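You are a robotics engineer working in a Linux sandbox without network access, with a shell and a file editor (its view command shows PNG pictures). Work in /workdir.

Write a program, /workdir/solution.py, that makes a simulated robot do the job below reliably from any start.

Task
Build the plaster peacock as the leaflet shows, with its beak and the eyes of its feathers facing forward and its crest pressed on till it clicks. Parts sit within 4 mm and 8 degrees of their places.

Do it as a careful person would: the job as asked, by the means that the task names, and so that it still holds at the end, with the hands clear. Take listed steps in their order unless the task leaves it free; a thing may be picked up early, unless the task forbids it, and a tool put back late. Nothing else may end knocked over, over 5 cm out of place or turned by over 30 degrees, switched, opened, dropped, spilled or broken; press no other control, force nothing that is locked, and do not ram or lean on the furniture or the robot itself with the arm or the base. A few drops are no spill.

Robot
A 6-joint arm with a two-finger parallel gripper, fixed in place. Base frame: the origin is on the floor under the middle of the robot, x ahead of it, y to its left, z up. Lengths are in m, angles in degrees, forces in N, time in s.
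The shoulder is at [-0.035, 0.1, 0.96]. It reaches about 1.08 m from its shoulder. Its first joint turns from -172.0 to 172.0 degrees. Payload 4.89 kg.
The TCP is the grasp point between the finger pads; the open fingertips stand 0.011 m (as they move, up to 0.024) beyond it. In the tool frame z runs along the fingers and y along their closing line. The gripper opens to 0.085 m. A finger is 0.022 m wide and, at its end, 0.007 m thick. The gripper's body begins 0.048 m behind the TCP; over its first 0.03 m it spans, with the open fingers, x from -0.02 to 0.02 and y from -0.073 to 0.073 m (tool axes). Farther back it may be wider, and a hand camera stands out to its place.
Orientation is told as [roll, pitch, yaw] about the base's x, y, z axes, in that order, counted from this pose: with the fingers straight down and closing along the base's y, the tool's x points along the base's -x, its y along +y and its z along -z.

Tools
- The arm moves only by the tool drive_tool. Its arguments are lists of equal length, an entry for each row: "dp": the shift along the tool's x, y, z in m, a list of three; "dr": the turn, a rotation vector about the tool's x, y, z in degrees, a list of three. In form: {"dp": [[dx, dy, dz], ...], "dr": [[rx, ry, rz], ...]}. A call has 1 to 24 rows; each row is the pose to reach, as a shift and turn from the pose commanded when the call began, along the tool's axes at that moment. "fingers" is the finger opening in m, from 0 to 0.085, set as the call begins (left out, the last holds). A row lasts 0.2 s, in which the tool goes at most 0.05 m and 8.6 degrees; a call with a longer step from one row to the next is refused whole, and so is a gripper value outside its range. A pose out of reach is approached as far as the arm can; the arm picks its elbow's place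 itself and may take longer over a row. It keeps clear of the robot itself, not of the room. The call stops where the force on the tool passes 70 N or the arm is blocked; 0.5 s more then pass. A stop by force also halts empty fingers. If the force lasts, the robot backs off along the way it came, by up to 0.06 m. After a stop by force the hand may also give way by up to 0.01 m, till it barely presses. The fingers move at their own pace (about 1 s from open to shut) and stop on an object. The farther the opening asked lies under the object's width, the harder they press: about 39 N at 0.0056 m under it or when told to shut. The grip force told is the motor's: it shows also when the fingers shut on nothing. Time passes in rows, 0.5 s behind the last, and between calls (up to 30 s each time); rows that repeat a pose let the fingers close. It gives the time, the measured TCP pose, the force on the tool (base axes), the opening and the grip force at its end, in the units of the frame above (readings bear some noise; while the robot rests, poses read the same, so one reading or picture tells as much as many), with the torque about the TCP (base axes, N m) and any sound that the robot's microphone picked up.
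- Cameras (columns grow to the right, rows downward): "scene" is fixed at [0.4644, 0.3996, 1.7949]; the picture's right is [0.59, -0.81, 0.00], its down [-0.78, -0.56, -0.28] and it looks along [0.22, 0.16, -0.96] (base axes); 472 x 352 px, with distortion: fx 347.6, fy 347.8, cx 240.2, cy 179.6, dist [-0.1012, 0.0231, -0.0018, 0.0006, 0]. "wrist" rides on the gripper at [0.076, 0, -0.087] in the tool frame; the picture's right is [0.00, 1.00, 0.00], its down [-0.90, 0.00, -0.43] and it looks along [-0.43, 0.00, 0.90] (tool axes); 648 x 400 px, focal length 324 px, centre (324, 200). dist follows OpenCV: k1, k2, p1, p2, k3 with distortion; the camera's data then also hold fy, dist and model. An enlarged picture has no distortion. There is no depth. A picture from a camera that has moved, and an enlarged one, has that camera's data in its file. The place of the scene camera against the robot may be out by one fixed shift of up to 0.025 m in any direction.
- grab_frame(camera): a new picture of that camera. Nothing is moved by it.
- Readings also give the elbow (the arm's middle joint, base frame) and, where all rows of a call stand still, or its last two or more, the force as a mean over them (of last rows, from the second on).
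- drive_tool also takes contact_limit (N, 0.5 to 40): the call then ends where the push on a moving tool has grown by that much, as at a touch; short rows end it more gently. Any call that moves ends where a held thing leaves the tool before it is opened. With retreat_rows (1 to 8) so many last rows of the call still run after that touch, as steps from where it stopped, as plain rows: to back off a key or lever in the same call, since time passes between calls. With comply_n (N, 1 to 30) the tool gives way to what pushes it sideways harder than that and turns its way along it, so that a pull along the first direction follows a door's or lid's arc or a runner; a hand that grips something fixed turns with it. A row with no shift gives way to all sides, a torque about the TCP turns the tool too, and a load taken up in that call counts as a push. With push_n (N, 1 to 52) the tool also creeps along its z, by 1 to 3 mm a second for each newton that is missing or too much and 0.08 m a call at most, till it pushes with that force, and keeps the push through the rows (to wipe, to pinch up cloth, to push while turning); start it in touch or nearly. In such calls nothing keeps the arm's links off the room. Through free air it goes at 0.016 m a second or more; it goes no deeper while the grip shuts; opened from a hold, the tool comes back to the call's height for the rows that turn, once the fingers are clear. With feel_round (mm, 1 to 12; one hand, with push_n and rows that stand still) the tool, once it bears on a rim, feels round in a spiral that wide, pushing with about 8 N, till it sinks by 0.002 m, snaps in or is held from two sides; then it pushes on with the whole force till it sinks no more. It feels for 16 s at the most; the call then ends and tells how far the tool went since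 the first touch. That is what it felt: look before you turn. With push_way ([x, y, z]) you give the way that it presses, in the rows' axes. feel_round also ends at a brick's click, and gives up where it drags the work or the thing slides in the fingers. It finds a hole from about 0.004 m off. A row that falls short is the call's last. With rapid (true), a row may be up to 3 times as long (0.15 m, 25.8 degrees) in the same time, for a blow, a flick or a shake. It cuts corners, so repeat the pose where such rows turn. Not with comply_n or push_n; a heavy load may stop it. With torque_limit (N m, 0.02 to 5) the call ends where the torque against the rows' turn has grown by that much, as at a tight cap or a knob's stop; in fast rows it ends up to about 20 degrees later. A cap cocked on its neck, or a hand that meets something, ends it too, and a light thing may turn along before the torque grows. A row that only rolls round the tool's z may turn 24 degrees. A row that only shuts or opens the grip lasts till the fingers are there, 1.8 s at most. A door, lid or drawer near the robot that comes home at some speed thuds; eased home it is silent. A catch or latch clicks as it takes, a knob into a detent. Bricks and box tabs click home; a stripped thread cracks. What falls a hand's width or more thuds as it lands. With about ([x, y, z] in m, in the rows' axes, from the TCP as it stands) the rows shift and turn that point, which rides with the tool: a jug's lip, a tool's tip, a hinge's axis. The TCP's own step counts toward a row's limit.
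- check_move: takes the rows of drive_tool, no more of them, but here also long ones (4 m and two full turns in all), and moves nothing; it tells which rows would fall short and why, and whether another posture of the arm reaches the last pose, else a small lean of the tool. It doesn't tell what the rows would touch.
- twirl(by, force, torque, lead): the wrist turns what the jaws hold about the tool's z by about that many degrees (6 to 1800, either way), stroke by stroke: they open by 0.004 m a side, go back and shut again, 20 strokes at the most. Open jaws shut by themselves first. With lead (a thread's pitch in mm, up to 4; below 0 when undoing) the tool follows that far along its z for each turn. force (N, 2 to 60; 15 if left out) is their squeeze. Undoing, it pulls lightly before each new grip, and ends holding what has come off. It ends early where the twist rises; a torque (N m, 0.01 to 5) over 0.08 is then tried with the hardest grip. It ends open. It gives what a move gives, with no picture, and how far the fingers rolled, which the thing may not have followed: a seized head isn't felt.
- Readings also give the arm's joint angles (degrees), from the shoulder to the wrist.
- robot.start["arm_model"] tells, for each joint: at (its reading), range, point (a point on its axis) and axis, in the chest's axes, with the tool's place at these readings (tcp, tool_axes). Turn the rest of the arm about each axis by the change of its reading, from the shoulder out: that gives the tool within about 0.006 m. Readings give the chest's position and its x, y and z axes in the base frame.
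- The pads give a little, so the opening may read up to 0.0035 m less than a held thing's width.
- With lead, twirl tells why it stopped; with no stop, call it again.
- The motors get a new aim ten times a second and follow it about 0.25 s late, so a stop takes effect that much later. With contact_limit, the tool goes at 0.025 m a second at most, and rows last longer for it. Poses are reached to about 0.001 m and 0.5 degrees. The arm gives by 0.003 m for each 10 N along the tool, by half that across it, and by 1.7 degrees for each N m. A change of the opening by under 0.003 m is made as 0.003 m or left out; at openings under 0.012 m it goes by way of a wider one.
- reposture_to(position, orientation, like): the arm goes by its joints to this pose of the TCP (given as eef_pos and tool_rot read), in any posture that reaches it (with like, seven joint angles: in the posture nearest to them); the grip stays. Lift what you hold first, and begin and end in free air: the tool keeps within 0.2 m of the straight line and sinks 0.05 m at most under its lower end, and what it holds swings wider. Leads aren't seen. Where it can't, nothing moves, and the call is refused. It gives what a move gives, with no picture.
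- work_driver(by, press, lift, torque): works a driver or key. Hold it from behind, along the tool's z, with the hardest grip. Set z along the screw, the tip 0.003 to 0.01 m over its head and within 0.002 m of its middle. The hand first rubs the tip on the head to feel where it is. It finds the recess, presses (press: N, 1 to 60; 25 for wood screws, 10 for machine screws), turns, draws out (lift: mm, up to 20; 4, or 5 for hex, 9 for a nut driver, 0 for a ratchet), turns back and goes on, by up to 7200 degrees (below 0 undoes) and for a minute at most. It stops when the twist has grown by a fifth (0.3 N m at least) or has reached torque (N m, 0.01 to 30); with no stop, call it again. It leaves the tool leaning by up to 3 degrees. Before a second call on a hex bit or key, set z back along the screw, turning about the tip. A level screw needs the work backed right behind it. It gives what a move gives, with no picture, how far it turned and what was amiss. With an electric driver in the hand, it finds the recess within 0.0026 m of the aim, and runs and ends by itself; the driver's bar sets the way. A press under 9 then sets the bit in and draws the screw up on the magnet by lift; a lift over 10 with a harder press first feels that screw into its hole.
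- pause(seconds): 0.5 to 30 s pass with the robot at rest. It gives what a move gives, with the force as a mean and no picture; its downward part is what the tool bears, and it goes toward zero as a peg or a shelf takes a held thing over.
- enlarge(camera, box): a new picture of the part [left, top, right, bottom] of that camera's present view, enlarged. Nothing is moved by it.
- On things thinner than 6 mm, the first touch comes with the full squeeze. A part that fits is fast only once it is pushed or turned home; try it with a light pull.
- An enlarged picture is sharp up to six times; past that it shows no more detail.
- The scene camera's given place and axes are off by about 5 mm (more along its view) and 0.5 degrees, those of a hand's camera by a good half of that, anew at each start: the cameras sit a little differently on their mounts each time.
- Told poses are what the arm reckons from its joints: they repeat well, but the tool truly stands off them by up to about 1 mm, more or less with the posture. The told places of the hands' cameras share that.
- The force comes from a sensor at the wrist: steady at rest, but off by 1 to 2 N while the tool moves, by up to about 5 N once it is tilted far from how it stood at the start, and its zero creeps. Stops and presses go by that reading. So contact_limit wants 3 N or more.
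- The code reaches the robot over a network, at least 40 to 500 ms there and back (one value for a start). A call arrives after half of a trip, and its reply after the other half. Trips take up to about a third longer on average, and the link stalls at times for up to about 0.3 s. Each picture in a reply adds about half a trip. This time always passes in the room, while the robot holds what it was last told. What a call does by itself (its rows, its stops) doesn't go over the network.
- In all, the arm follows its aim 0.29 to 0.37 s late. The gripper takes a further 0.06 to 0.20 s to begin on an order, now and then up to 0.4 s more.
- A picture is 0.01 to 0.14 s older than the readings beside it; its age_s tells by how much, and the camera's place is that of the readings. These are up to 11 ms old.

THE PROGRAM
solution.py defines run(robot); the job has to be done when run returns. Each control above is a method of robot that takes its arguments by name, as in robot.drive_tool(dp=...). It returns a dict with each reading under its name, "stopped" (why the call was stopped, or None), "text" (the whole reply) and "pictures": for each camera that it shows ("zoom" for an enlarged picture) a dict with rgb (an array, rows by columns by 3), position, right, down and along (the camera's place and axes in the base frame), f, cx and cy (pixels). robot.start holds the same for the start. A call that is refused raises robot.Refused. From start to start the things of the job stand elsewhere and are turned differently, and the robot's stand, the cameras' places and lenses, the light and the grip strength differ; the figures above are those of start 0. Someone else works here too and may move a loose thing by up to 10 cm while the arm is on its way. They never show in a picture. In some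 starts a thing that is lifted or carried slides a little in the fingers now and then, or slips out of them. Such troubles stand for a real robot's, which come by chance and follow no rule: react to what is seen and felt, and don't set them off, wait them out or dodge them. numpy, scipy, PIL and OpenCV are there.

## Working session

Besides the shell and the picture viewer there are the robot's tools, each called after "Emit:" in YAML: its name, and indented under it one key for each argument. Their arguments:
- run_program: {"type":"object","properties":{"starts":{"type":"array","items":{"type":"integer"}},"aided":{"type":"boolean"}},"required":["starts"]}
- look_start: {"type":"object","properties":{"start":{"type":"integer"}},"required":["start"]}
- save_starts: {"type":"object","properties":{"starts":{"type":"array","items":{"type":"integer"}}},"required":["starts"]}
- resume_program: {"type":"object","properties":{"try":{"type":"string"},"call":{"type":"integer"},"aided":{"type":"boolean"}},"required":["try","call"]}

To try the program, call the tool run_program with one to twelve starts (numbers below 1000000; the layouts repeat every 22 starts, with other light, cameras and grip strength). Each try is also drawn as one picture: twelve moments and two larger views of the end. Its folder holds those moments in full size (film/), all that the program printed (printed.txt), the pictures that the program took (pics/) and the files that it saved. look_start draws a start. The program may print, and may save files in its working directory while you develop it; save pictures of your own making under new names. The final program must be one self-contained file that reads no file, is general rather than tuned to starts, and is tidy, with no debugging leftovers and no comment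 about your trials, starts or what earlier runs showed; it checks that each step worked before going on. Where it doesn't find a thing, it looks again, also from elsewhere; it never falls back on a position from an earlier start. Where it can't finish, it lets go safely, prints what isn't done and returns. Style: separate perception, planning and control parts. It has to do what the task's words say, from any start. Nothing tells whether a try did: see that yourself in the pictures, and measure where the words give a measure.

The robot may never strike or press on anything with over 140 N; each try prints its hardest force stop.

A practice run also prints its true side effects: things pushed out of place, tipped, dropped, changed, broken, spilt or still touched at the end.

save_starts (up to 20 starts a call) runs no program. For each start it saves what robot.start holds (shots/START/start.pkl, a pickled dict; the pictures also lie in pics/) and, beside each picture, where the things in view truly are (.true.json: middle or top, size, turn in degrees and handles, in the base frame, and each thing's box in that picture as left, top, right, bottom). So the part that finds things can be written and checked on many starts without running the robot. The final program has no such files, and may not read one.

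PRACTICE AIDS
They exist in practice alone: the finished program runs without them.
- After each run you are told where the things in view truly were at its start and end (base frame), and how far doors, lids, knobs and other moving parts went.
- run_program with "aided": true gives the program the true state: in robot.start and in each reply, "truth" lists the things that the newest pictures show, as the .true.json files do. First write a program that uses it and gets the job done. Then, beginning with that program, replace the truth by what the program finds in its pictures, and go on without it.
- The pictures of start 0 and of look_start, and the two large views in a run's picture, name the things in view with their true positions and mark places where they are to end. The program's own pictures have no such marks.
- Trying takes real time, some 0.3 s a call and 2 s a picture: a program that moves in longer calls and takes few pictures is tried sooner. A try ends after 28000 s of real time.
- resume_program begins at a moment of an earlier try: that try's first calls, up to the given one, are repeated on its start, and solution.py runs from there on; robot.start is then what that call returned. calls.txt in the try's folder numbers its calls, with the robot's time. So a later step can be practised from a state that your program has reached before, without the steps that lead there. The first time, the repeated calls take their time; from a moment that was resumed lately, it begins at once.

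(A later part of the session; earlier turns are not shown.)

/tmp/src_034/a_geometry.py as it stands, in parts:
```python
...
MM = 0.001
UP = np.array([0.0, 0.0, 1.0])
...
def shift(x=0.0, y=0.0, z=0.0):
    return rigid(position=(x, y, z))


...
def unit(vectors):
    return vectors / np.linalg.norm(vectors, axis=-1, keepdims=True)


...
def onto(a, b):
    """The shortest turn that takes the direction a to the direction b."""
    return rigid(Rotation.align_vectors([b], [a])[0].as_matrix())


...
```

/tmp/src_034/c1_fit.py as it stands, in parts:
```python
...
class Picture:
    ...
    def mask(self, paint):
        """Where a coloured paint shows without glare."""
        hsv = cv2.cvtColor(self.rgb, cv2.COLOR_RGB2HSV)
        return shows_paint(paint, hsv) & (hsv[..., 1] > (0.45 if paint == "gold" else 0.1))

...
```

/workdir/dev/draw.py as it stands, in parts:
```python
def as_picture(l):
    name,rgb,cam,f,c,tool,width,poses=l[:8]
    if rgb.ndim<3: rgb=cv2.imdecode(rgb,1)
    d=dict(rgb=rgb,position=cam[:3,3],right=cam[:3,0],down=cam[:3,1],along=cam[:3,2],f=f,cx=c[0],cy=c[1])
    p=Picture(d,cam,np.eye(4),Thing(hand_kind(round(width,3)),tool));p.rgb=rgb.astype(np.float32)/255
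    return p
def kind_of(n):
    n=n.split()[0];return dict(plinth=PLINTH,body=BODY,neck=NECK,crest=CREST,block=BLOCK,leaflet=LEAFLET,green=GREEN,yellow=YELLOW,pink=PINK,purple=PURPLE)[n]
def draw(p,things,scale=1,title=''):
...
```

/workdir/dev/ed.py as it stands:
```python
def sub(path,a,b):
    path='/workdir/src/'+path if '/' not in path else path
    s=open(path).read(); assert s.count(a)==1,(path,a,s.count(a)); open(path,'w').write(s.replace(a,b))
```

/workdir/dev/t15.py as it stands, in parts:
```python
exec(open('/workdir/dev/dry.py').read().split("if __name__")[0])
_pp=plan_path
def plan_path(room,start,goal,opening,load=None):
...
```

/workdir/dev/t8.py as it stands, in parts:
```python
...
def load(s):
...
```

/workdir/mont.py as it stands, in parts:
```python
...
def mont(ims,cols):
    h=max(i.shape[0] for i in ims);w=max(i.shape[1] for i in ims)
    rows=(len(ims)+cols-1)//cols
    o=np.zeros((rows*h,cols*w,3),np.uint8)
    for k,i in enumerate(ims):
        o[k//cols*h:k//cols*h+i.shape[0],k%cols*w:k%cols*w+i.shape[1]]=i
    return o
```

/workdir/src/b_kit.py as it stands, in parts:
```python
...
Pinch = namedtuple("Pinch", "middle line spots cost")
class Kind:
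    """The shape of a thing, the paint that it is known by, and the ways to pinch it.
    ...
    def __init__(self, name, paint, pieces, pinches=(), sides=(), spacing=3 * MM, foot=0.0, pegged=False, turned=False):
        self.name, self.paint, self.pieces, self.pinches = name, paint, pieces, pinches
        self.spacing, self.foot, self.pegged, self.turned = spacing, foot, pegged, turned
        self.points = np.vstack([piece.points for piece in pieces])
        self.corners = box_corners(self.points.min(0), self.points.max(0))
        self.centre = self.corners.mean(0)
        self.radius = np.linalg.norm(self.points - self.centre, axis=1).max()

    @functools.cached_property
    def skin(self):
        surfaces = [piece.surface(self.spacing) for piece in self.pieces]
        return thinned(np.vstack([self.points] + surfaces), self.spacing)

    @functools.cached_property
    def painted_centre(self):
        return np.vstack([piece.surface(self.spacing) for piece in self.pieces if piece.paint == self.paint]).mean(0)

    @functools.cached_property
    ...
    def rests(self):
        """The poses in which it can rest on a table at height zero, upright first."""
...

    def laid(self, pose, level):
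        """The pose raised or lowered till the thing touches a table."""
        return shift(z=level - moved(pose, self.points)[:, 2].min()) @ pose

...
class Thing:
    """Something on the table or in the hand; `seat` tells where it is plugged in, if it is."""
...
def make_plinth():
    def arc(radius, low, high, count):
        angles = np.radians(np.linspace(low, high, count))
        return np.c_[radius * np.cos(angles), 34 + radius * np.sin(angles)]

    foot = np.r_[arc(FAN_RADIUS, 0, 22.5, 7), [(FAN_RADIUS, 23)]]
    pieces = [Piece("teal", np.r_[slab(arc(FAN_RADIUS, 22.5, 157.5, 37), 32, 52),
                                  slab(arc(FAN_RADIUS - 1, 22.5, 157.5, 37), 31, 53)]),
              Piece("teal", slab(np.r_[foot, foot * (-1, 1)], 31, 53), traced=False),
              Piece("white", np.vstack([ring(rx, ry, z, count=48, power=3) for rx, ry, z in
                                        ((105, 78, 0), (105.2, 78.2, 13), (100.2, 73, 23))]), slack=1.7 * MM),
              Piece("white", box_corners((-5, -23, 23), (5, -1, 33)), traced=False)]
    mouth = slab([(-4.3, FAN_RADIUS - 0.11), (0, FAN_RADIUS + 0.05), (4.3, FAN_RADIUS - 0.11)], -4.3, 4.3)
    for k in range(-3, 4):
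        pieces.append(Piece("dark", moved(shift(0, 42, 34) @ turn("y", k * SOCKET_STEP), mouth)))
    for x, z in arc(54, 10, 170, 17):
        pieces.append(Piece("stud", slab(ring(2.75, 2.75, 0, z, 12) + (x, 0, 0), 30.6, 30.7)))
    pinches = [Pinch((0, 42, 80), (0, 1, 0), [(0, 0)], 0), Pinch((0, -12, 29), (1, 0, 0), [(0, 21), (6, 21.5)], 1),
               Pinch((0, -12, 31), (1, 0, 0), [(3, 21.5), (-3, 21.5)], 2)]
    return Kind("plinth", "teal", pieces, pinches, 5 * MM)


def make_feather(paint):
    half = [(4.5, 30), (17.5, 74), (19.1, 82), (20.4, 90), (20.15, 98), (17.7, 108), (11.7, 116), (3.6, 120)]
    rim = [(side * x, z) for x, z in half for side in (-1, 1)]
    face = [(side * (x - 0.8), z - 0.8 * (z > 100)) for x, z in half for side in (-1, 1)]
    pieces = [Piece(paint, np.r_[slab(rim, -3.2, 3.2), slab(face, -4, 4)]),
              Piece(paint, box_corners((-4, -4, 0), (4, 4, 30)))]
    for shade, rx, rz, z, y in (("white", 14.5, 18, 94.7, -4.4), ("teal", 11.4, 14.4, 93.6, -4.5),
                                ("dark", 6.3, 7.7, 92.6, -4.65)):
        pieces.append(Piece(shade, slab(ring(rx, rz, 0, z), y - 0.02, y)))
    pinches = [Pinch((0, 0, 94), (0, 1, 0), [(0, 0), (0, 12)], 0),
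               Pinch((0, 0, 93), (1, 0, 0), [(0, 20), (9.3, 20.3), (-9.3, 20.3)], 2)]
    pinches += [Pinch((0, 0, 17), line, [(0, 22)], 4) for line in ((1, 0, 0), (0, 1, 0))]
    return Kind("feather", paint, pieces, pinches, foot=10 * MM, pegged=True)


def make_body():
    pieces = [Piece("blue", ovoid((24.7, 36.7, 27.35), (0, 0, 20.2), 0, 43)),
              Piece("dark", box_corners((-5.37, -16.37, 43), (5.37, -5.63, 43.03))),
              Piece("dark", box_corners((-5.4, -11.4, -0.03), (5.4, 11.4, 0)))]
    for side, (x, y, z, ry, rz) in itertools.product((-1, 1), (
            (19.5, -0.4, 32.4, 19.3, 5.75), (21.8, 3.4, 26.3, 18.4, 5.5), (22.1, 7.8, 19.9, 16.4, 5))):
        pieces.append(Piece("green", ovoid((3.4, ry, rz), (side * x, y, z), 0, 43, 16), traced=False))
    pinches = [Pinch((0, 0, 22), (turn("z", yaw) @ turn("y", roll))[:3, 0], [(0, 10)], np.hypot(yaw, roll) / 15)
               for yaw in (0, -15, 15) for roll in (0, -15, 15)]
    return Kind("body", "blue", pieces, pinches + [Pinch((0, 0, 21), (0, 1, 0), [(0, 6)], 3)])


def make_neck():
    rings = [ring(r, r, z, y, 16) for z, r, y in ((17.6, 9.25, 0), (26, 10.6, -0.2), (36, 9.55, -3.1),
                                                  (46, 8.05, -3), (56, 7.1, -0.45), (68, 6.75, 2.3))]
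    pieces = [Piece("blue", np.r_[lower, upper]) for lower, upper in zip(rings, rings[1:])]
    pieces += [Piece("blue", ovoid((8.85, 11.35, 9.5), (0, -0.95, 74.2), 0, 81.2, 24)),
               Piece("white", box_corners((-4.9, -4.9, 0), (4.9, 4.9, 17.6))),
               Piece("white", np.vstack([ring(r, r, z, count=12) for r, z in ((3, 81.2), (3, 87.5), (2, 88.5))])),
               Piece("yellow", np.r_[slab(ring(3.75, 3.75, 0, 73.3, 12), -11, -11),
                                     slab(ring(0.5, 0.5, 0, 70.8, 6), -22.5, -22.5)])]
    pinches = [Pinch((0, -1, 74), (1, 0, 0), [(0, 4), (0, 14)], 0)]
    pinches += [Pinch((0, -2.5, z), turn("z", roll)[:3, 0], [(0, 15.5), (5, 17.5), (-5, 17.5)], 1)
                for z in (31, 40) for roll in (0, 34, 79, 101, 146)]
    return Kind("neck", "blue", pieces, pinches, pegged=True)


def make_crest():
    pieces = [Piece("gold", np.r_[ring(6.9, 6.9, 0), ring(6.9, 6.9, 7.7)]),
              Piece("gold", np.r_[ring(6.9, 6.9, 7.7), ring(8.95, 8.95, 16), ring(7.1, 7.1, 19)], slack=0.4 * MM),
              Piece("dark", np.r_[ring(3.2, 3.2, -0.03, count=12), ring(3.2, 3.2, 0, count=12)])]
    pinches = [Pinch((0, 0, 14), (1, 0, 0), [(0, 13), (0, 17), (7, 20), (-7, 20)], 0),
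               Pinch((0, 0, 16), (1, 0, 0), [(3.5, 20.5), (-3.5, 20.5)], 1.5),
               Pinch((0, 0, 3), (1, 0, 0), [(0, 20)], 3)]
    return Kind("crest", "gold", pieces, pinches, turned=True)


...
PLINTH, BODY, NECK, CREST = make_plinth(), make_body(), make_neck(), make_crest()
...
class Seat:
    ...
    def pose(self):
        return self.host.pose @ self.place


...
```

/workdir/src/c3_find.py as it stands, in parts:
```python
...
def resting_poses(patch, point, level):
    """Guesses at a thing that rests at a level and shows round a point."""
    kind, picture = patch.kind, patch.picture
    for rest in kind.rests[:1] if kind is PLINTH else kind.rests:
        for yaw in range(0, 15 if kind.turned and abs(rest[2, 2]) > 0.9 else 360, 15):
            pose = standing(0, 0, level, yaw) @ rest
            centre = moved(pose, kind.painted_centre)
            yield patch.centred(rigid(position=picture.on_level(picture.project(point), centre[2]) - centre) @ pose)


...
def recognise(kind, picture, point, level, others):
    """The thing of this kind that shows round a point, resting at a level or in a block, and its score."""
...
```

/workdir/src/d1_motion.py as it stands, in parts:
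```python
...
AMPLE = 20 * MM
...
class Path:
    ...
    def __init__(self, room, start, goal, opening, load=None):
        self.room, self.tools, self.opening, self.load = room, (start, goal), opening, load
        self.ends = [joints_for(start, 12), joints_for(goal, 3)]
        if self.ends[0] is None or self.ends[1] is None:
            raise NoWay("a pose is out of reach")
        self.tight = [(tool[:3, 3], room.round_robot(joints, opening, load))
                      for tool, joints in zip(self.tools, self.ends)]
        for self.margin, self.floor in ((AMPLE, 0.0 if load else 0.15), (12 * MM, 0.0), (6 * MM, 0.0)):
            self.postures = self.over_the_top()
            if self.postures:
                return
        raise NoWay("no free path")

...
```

```bash
cd /workdir && export OMP_NUM_THREADS=1 && cat > /tmp/e.py <<'E'
exec(open('/workdir/dev/ed.py').read())
s=open('/workdir/src/b_kit.py').read()
a,b=s.index('    @functools.cached_property\n    def rests'),s.index('    def laid(')
s=s[:a]+s[b:]
open('/workdir/src/b_kit.py','w').write(s)
sub('b_kit.py','''        self.radius = np.linalg.norm(self.points - self.centre, axis=1).max()
''','''        self.radius = np.linalg.norm(self.points - self.centre, axis=1).max()
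        self.rests = [shift(z=foot)] + [self.laid(onto(unit(np.array(side)), -UP) @ shift(*-self.centre), 0.0)
                                        for side in sides]
''')
sub('b_kit.py','''"teal", pieces, pinches, 5 * MM)''','''"teal", pieces, pinches, spacing=5 * MM)''')
sub('b_kit.py','''    return Kind("feather", paint, pieces, pinches, foot''','''    sides = [(0, 1, 0), (0, -1, -0.008), (1, 0, -0.184), (-1, 0, -0.184)]
    return Kind("feather", paint, pieces, pinches, sides, foot''')
sub('b_kit.py','''    return Kind("body", "blue", pieces, pinches + [Pinch((0, 0, 21), (0, 1, 0), [(0, 6)], 3)])''','''    pinches.append(Pinch((0, 0, 21), (0, 1, 0), [(0, 6)], 3))
    return Kind("body", "blue", pieces, pinches, [(0, 0.001, 1), (1, 0, 0.44), (-1, 0, 0.44)])''')
sub('b_kit.py','''    return Kind("neck", "blue", pieces, pinches, pegged=True)''','''    sides = [(side * x, y, z) for x, y, z in ((0.98, -0.195, 0.027), (0.556, 0.831, 0.008)) for side in (1, -1)]
    return Kind("neck", "blue", pieces, pinches, sides, pegged=True)''')
sub('b_kit.py','''"gold", pieces, pinches, turned=True)''','''"gold", pieces, pinches, [(0, 1, -0.127), (0, 0.001, 1)], turned=True)''')
sub('c3_find.py','''    for rest in kind.rests[:1] if kind is PLINTH else kind.rests:''','''    for rest in kind.rests:''')
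sub('d1_motion.py','''        for self.margin, self.floor in ((AMPLE, 0.0 if load else 0.15), (12 * MM, 0.0), (6 * MM, 0.0)):
''','''        for margin in (AMPLE, 12 * MM, 6 * MM):
            self.margin, self.floor = margin, 0.15 if margin == AMPLE and not load else 0.0
''')
E
python /tmp/e.py; grep -n "def onto" -A8 src/a_geometry.py; sed -i 's/plan_path/Path/' dev/debug.py; cat > /tmp/t.py <<'E'
exec(open('/workdir/dev/load.py').read());exec(open('/workdir/dev/draw.py').read())
ims=[]
for d,i,K in (('235',296,CREST),('245',227,BODY)):
    log=pickle.load(open(f'runs/035_start{d}/log.pkl','rb'));T=[Thing(kind_of(n),p) for n,p in log[i-1][7]];t=[x for x in T if x.kind is K][0];p=as_picture(log[i]);T.remove(t)
    ims.append(draw(p,[t],1,d));m=ims[-1].copy();m[p.mask(K.paint)[:400,:648]]=255;ims.append(m)
    f,sc=recognise(K,p,t.middle,.7395,T);print(d,i,sc,f.middle*1e3,t.middle*1e3,f.pose[2,2],t.pose[:3,2],p.camera[:3,2]);ims.append(draw(p,[f],1,d))
cv2.imwrite('m0.png',mont(ims,3))
E
python /tmp/t.py; python dev/t34.py; sed -n 1,60p src/c1_fit.py
```

```text
103:def onto(a, b):
104-    """The shortest turn that takes the direction a to the direction b."""
105-    return rigid(Rotation.align_vectors([b], [a])[0].as_matrix())
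106-
107-
108-def thinned(points, spacing):
109-    return points[np.sort(np.unique(np.floor(points / spacing), axis=0, return_index=True)[1])]
110-
111-
235 296 0.6608512431521281 [594.5  457.15 747.47] [592.09 455.09 747.44] 0.12533872074199162 [0.52 0.85 0.13] [-0.4  -0.75 -0.52]
245 227 0.9287403827184849 [673.74 286.87 765.79] [662.   286.   764.81] -0.38951411165505806 [ 0.99 -0.11  0.06] [-0.35  0.13 -0.93]
8 38s gr0.6 gr0.0 REST gr0.3 ye0.0 ye0.2 pi0.0 pi0.0 pu0.1 bo0.1 ne3.5 REST ne1.7 REST ne0.0 cr0.1 views 7
18 54s bo0.0 REST SLIDE176 gr0.0 gr0.0 REST gr0.5 ye0.0 ye0.1 REST ye0.2 pi0.1 pi0.1 pu0.3 REST pu0.1 bo0.1 ne1.1 REST ne0.0 cr0.1 views 6
20 27s SLIDE102 bo0.1 REST gr0.1 gr0.0 REST gr0.5 ye0.0 ye0.2 pi0.0 pi0.1 pu0.1 bo0.1 ne0.4 REST ne0.0 cr0.1 views 8
feather 178 rows/carry 42 h pct [ 86. 101. 126. 255.] >150: 0.04 >220: 0.00 off table 0.000  <50mm 0.005 t max 2.3
body 31 rows/carry 55 h pct [ 85. 138. 262. 397.] >150: 0.23 >220: 0.15 off table 0.059  <50mm 0.073 t max 16.5
neck 27 rows/carry 43 h pct [ 72.  93. 100. 171.] >150: 0.01 >220: 0.00 off table 0.000  <50mm 0.012 t max 5.5
crest 22 rows/carry 42 h pct [ 87. 117. 149. 242.] >150: 0.10 >220: 0.01 off table 0.000  <50mm 0.000 t max 3.3


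# ============================================================================
# Perception: pictures, paints, and fitting a model's edges to a picture
# ============================================================================

# Hue, its tolerance and the least saturation of the coloured paints.
HUES = {"blue": (222, 22, 0.33), "green": (113, 41, 0.33), "teal": (177, 24, 0.28), "pink": (336, 20, 0.3),
        "purple": (277, 36, 0.2), "yellow": (47, 16, 0.64), "gold": (44, 24, 0.6)}


def ramp(value, middle, width):
    return np.clip((value - middle) / width + 0.5, 0, 1)


def likeness(paint, hsv):
    """How much colours look like a paint: 0 to 1, or a relative brightness for the plain paints."""
    hue, saturation, value = hsv[..., 0], hsv[..., 1], hsv[..., 2]
    if paint == "dark":
        return -np.log(value + 0.06)
    if paint == "wood":
        return 2.5 * np.log(value + 0.06)
    if paint == "stud":
        return saturation * np.cos(np.radians(hue - 25))
    if paint == "white":
        return 0.6 * np.log(value + 0.06) - 3.5 * np.minimum(saturation, 0.45)
    middle, tolerance, least = HUES[paint]
    like = ramp(-abs((hue - middle + 180) % 360 - 180), -tolerance, 10) * ramp(saturation, least, 0.14)
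    like *= ramp(value, 0.07, 0.04)
    if paint == "yellow":
        like = np.maximum(like, ramp(-abs(hue - 60), -15, 6) * ramp(saturation, 0.45, 0.1) * ramp(value, 0.15, 0.1))
    if paint in ("gold", "yellow"):
        glint = ramp(value, 0.8, 0.08) * ramp(-abs(hue - 58), -13, 6) * ramp(saturation, 0.2, 0.1)
        like = np.maximum(like, glint)
    if paint == "gold":
        like = np.maximum(like, ramp(value, 0.82, 0.06) * ramp(-saturation, -0.22, 0.1))
    return like


def shows_paint(paint, hsv):
    if paint == "white":
        return (hsv[..., 1] < 0.27) & (hsv[..., 2] > 0.22)
    return likeness(paint, hsv) > (1.2 if paint == "dark" else 0.5)


def told_camera(data):
    axes = np.array([data["right"], data["down"], data["along"]]).T
    return rigid(Rotation.from_matrix(axes).as_matrix(), data["position"])


class Picture:
    """An undistorted picture with its camera; columns and rows count from the picture's corner."""

    def __init__(self, data, told, correction=np.eye(4), hand=None):
        self.told, self.camera = told, told @ correction
        self.f, self.centre = data["f"], np.array([data["cx"], data["cy"]])
        self.rgb = cv2.GaussianBlur(np.asarray(data["rgb"], np.float32) / 255, (0, 0), 0.7)
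        self.size = np.array(self.rgb.shape[1::-1])
        self.hand, self.load = [hand] if hand else [], {}
```

View /workdir/m0.png

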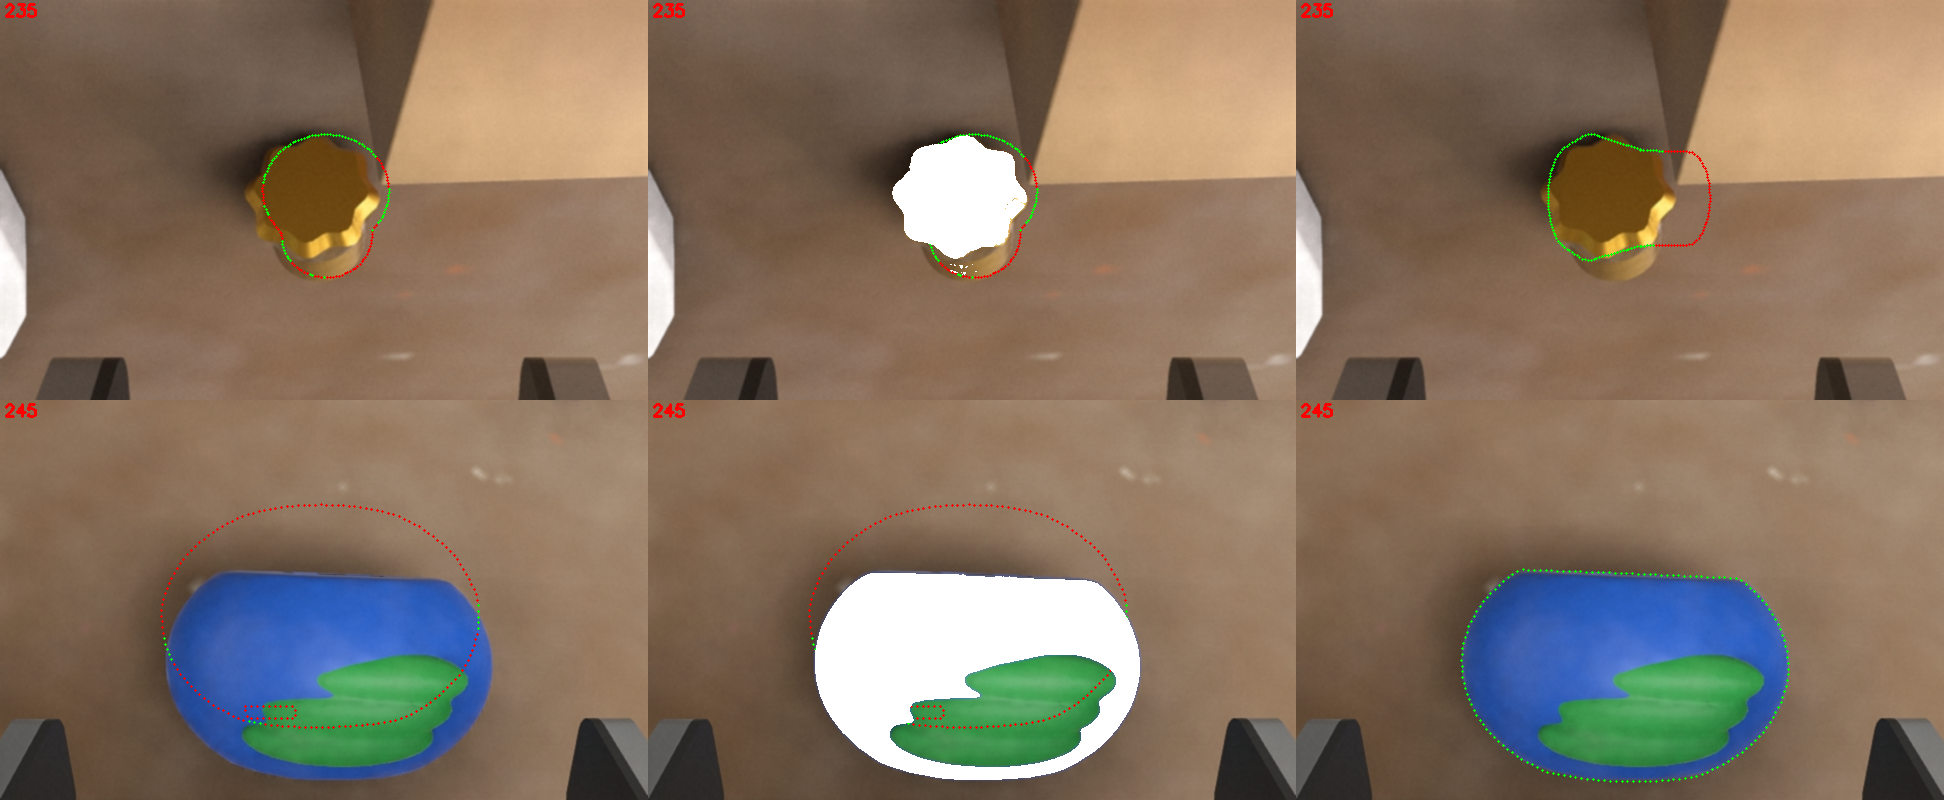

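```bash
cd /workdir && wc -l src/*.py && ls dev && cat dev/mk.py && cat dev/debug.py
```

```text
   177 src/a_geometry.py
   235 src/b_kit.py
   254 src/c1_fit.py
    88 src/c2_world.py
   370 src/c3_find.py
   276 src/d1_motion.py
   433 src/d2_grips.py
    82 src/e_control.py
    61 src/f_rig.py
   206 src/g_scout.py
   181 src/h_hands.py
   137 src/i_job.py
  2500 total
D.pkl
brief.py
cal3.pkl
colors.py
debug.py
dims.py
draw.py
drops.py
dry.py
ed.py
exp1.py
exp2.py
exp3.py
exp4.py
exp5.py
exp_common.py
holds.py
jumps.py
k.py
lg.sh
lib0.py
load.py
meas1.py
meas2.py
meas3.py
meas4.py
mk.py
model.py
refine.py
res.py
show.py
show2.py
showlog.py
slab.py
st.py
sub.py
t1.py
t10.py
t11.py
t12.py
t13.py
t14.py
t15.py
t16.py
t17.py
t18.py
t2.py
t20.py
t21.py
t22.py
t23.py
t24.py
t25.py
t26.py
t27.py
t28.py
t29.py
t3.py
t30.py
t31.py
t32.py
t33.py
t34.py
t4.py
t5.py
t6.py
t7.py
t8.py
t9.py
truthworld.py
viz.py
import sys,glob
src=''.join(open(f).read() for f in sorted(glob.glob('/workdir/src/*.py'))+sys.argv[1:])
open('/workdir/solution.py','w').write(src)


import pickle as _pk,time as _tm,sys as _sys,traceback as _tb
np.set_printoptions(precision=1,suppress=True,linewidth=200)
SC=np.array([1e3]*3+[1]*3);LOG=[];RIGS=[];T0=_tm.time();REC=[];CALLS=[0]
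def D(*a): print('%4.0f c%d'%(_tm.time()-T0,CALLS[0]),*a,file=open('debug.txt','a'))
def wrap(owner,name):
    def deco(f):
        old=getattr(owner,name) if owner else globals()[name]
        new=lambda *a,**k: f(old,*a,**k)
        setattr(owner,name,new) if owner else globals().__setitem__(name,new)
    return deco
def caller(n=3): return _sys._getframe(n).f_code.co_name
@wrap(Rig,'__init__')
def _(old,s,robot):
    class R:
        start=robot.start;Refused=robot.Refused
        def __getattr__(_,n): return getattr(robot,n)
        def enlarge(_,**k):
            r=robot.enlarge(**k);TRUTH.append(r.get('truth'));return r
    old(s,R());RIGS.append(s)
TRUTH=[]
def terr(t,i):
    T=TRUTH[i]
    if not T: return ''
    T=T.get('things',T) if isinstance(T,dict) else T
    if isinstance(T,dict): T=[x for v in T.values() for x in (v['things'] if isinstance(v,dict) else v)]
    c=[x for x in T if t.kind.name in x['name']]
    if not c: return ''
    x=min(c,key=lambda x:np.linalg.norm(x['centre']-t.middle))
    return f" TRUE {(x['centre']-t.middle)@t.pose[:3,:3]*1e3} tilt {x['tilt']}/{lean(t.pose[:3,2]):.1f}"

@wrap(Rig,'look')
def _(old,s,points=None):
    p=old(s,points);CALLS[0]+=1
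    LOG.append((caller(),cv2.imencode('.png',(p.rgb*255+.5).astype(np.uint8))[1],p.camera,p.f,p.centre,s.arm.pose,s.arm.width,[(str(t),t.pose) for t in s.world.things],p.told));p.index=len(LOG)-1
    return p
@wrap(Arm,'note')
def _(old,s,reply):
    if not hasattr(s,'pose'): return old(s,reply)
    CALLS[0]+=1
    extra=[l for l in reply['text'].split('\n') if l and not l.startswith(('clock','eef','tool','joint','elbow','chest','ft_','force','gripper','finger','mean force'))]
    extra=[l for l in extra if any(w in l.lower() for w in ('sound','click','thud','crack','left','short','hear','block'))]
    if extra: D('      SAYS',[l[:140] for l in extra])
    return old(s,reply)
@wrap(None,'recognise')
def _(old,kind,picture,point,level,others):
    t,sc=old(kind,picture,point,level,others);REC.append((picture.index,str(t),point,level,[(str(o),o.pose) for o in others]))
    if sc<.8 and sc>.55 or t.pose[2,2]<.9 and sc>.55: D(f'  #{picture.index} recognise {t} {sc:.2f} at {t.middle*1e3} yaw {heading(t.pose[:,0]):.0f} up {t.pose[2,2]:.2f}')
    return t,sc
@wrap(None,'recognise_fallen')
def _(old,kind,pictures,point,others):
    t,sc=old(kind,pictures,point,others)
    for p in pictures: LOG[p.index]=LOG[p.index][:7]+([(str(t),t.pose)]+LOG[p.index][7],)+LOG[p.index][8:]
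    D(f'  #{[p.index for p in pictures]} FALLEN {t} {sc:.2f} from {point*1e3} at {t.middle*1e3} yaw {heading(t.pose[:,0]):.0f} up {t.pose[2,:3]}',terr(t,pictures[-1].index))
    return t,sc
def fitlog(name,pics):
    @wrap(None,name)
    def _(old,t,*a,**k):
        p0=t.pose;m=old(t,*a,**k);pp=a[pics];pp=pp if isinstance(pp,list) else [pp]
        for p in pp if caller() not in('refine','seat_in_blocks') and not(caller()=='judge' and not any(t.seat.place is q for q in PLACES)) else []: LOG[p.index]=LOG[p.index][:7]+([(str(t),t.pose)]+[(str(o),p.load.get(o,o).pose) for o in RIGS[0].world.things if o is not t and not(o.kind is t.kind and gap(o.pose,p0)[0]<.004)],)+LOG[p.index][8:]
        ref=t.home() if name=='fit_seated' else p0
        if caller() not in('refine','seat_in_blocks') and not(caller()=='judge' and not any(t.seat.place is q for q in PLACES)): D(f'    #{[p.index for p in pp]} {name} {t} {m.share:.2f}/{m.expected}',untwist(inverse(ref)@t.pose)*SC,terr(t,pp[-1].index))
        return m
fitlog('on_table',0);fitlog('in_block',0);fitlog('fit_seated',0);fitlog('fit_held',1)
@wrap(Rig,'nose')
def _(old,s,tool,stride,limit):
    r=old(s,tool,stride,limit);f=_sys._getframe(2)
    if 'seat' in f.f_locals and s.held:
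        h=f.f_locals['seat'].pose@f.f_locals['spin'];D('    nose',limit,r,'off',untwist(inverse(h)@s.held.pose)*SC,'F',s.arm.force@h[:3,:3],'sq %.0f'%s.arm.squeeze)
    elif r: D('    nose',caller(),limit,'touched; short by',untwist(inverse(tool)@s.arm.pose)*SC,'F',s.arm.force)
    return r
@wrap(Arm,'follow')
def _(old,s,poses,**k):
    r=old(s,poses,**k)
    if not r and not k and gap(s.pose,poses[-1])[0]>2.5*MM: D('    SHORT',caller(),len(poses),untwist(inverse(poses[-1])@s.pose)*SC,joints_for(s.pose,50))
    return r
@wrap(Scout,'review')
def _(old,s,t):
    old(s,t);D('  review',t,untwist(inverse(t.seat.pose)@t.pose)*SC,terr(t,len(LOG)-1))
@wrap(Hands,'close_on')
def _(old,s,t,g):
    try: old(s,t,g)
    finally: D('  close_on',t,'cost %.2f'%g.cost,'tool',untwist(g.tool@turn('x',180))*SC,'w %.1f/%.1f'%(s.arm.width*1e3,g.width*1e3),'sq %.0f'%s.arm.squeeze)
@wrap(Hands,'take')
def _(old,s,t,seats,k): D('TAKE',t,len(seats),t.middle*1e3);old(s,t,seats,k)
@wrap(Hands,'put')
def _(old,s,seats,k): D('PUT',s.rig.held,len(seats));old(s,seats,k)
@wrap(Hands,'slide_plinth')
def _(old,s,g,poses): D('SLIDE',untwist(poses[0])*SC,untwist(poses[-1])*SC);old(s,g,poses)
@wrap(Job,'take_stock')
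def _(old,s): D('STOCK');old(s);D('  missing',[k.paint for k in s.scout.missing()],'blocks',len(s.world.all_of(BLOCK)),'corr',untwist(s.rig.arm.correction)*SC)
@wrap(Trouble,'__init__')
def _(old,s,*a):
    old(s,*a)
    if a[0] not in ('a pose is out of reach','no free path'): D('TROUBLE',*a)
@wrap(None,'run')
def _(old,robot):
    try: old(robot)
    finally:
        w=RIGS[0].world;D('END')
        _pk.dump(TRUTH,open('truth.pkl','wb'));_pk.dump(LOG,open('log.pkl','wb'));_pk.dump((REC,[(str(t),t.pose) for t in w.things],w.level,np.packbits(w.table.usable),np.packbits(w.table.outline),RIGS[0].arm.correction),open('world.pkl','wb'))
Job.MOST_TROUBLES=4
STATES={};PLACES=[p for st in STEPS for p in st.places]
@wrap(Job,'advance')
def _(old,s,step):
    w=s.world
    if not s.rig.held:
        ix=lambda p:next((i for i,q in enumerate(PLACES) if q is p),p)
        STATES[CALLS[0]]=([(str(t),t.pose,t.seat and (w.things.index(t.seat.host) if t.seat.host in w.things else -1,ix(t.seat.place),t.seat.depth)) for t in w.things],w.level,np.packbits(w.table.usable),np.packbits(w.table.outline),s.rig.arm.correction,s.rig.arm.mount,s.scout.azimuth,s.site_ready)
        _pk.dump(STATES,open('states.pkl','wb'))
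    old(s,step)
```

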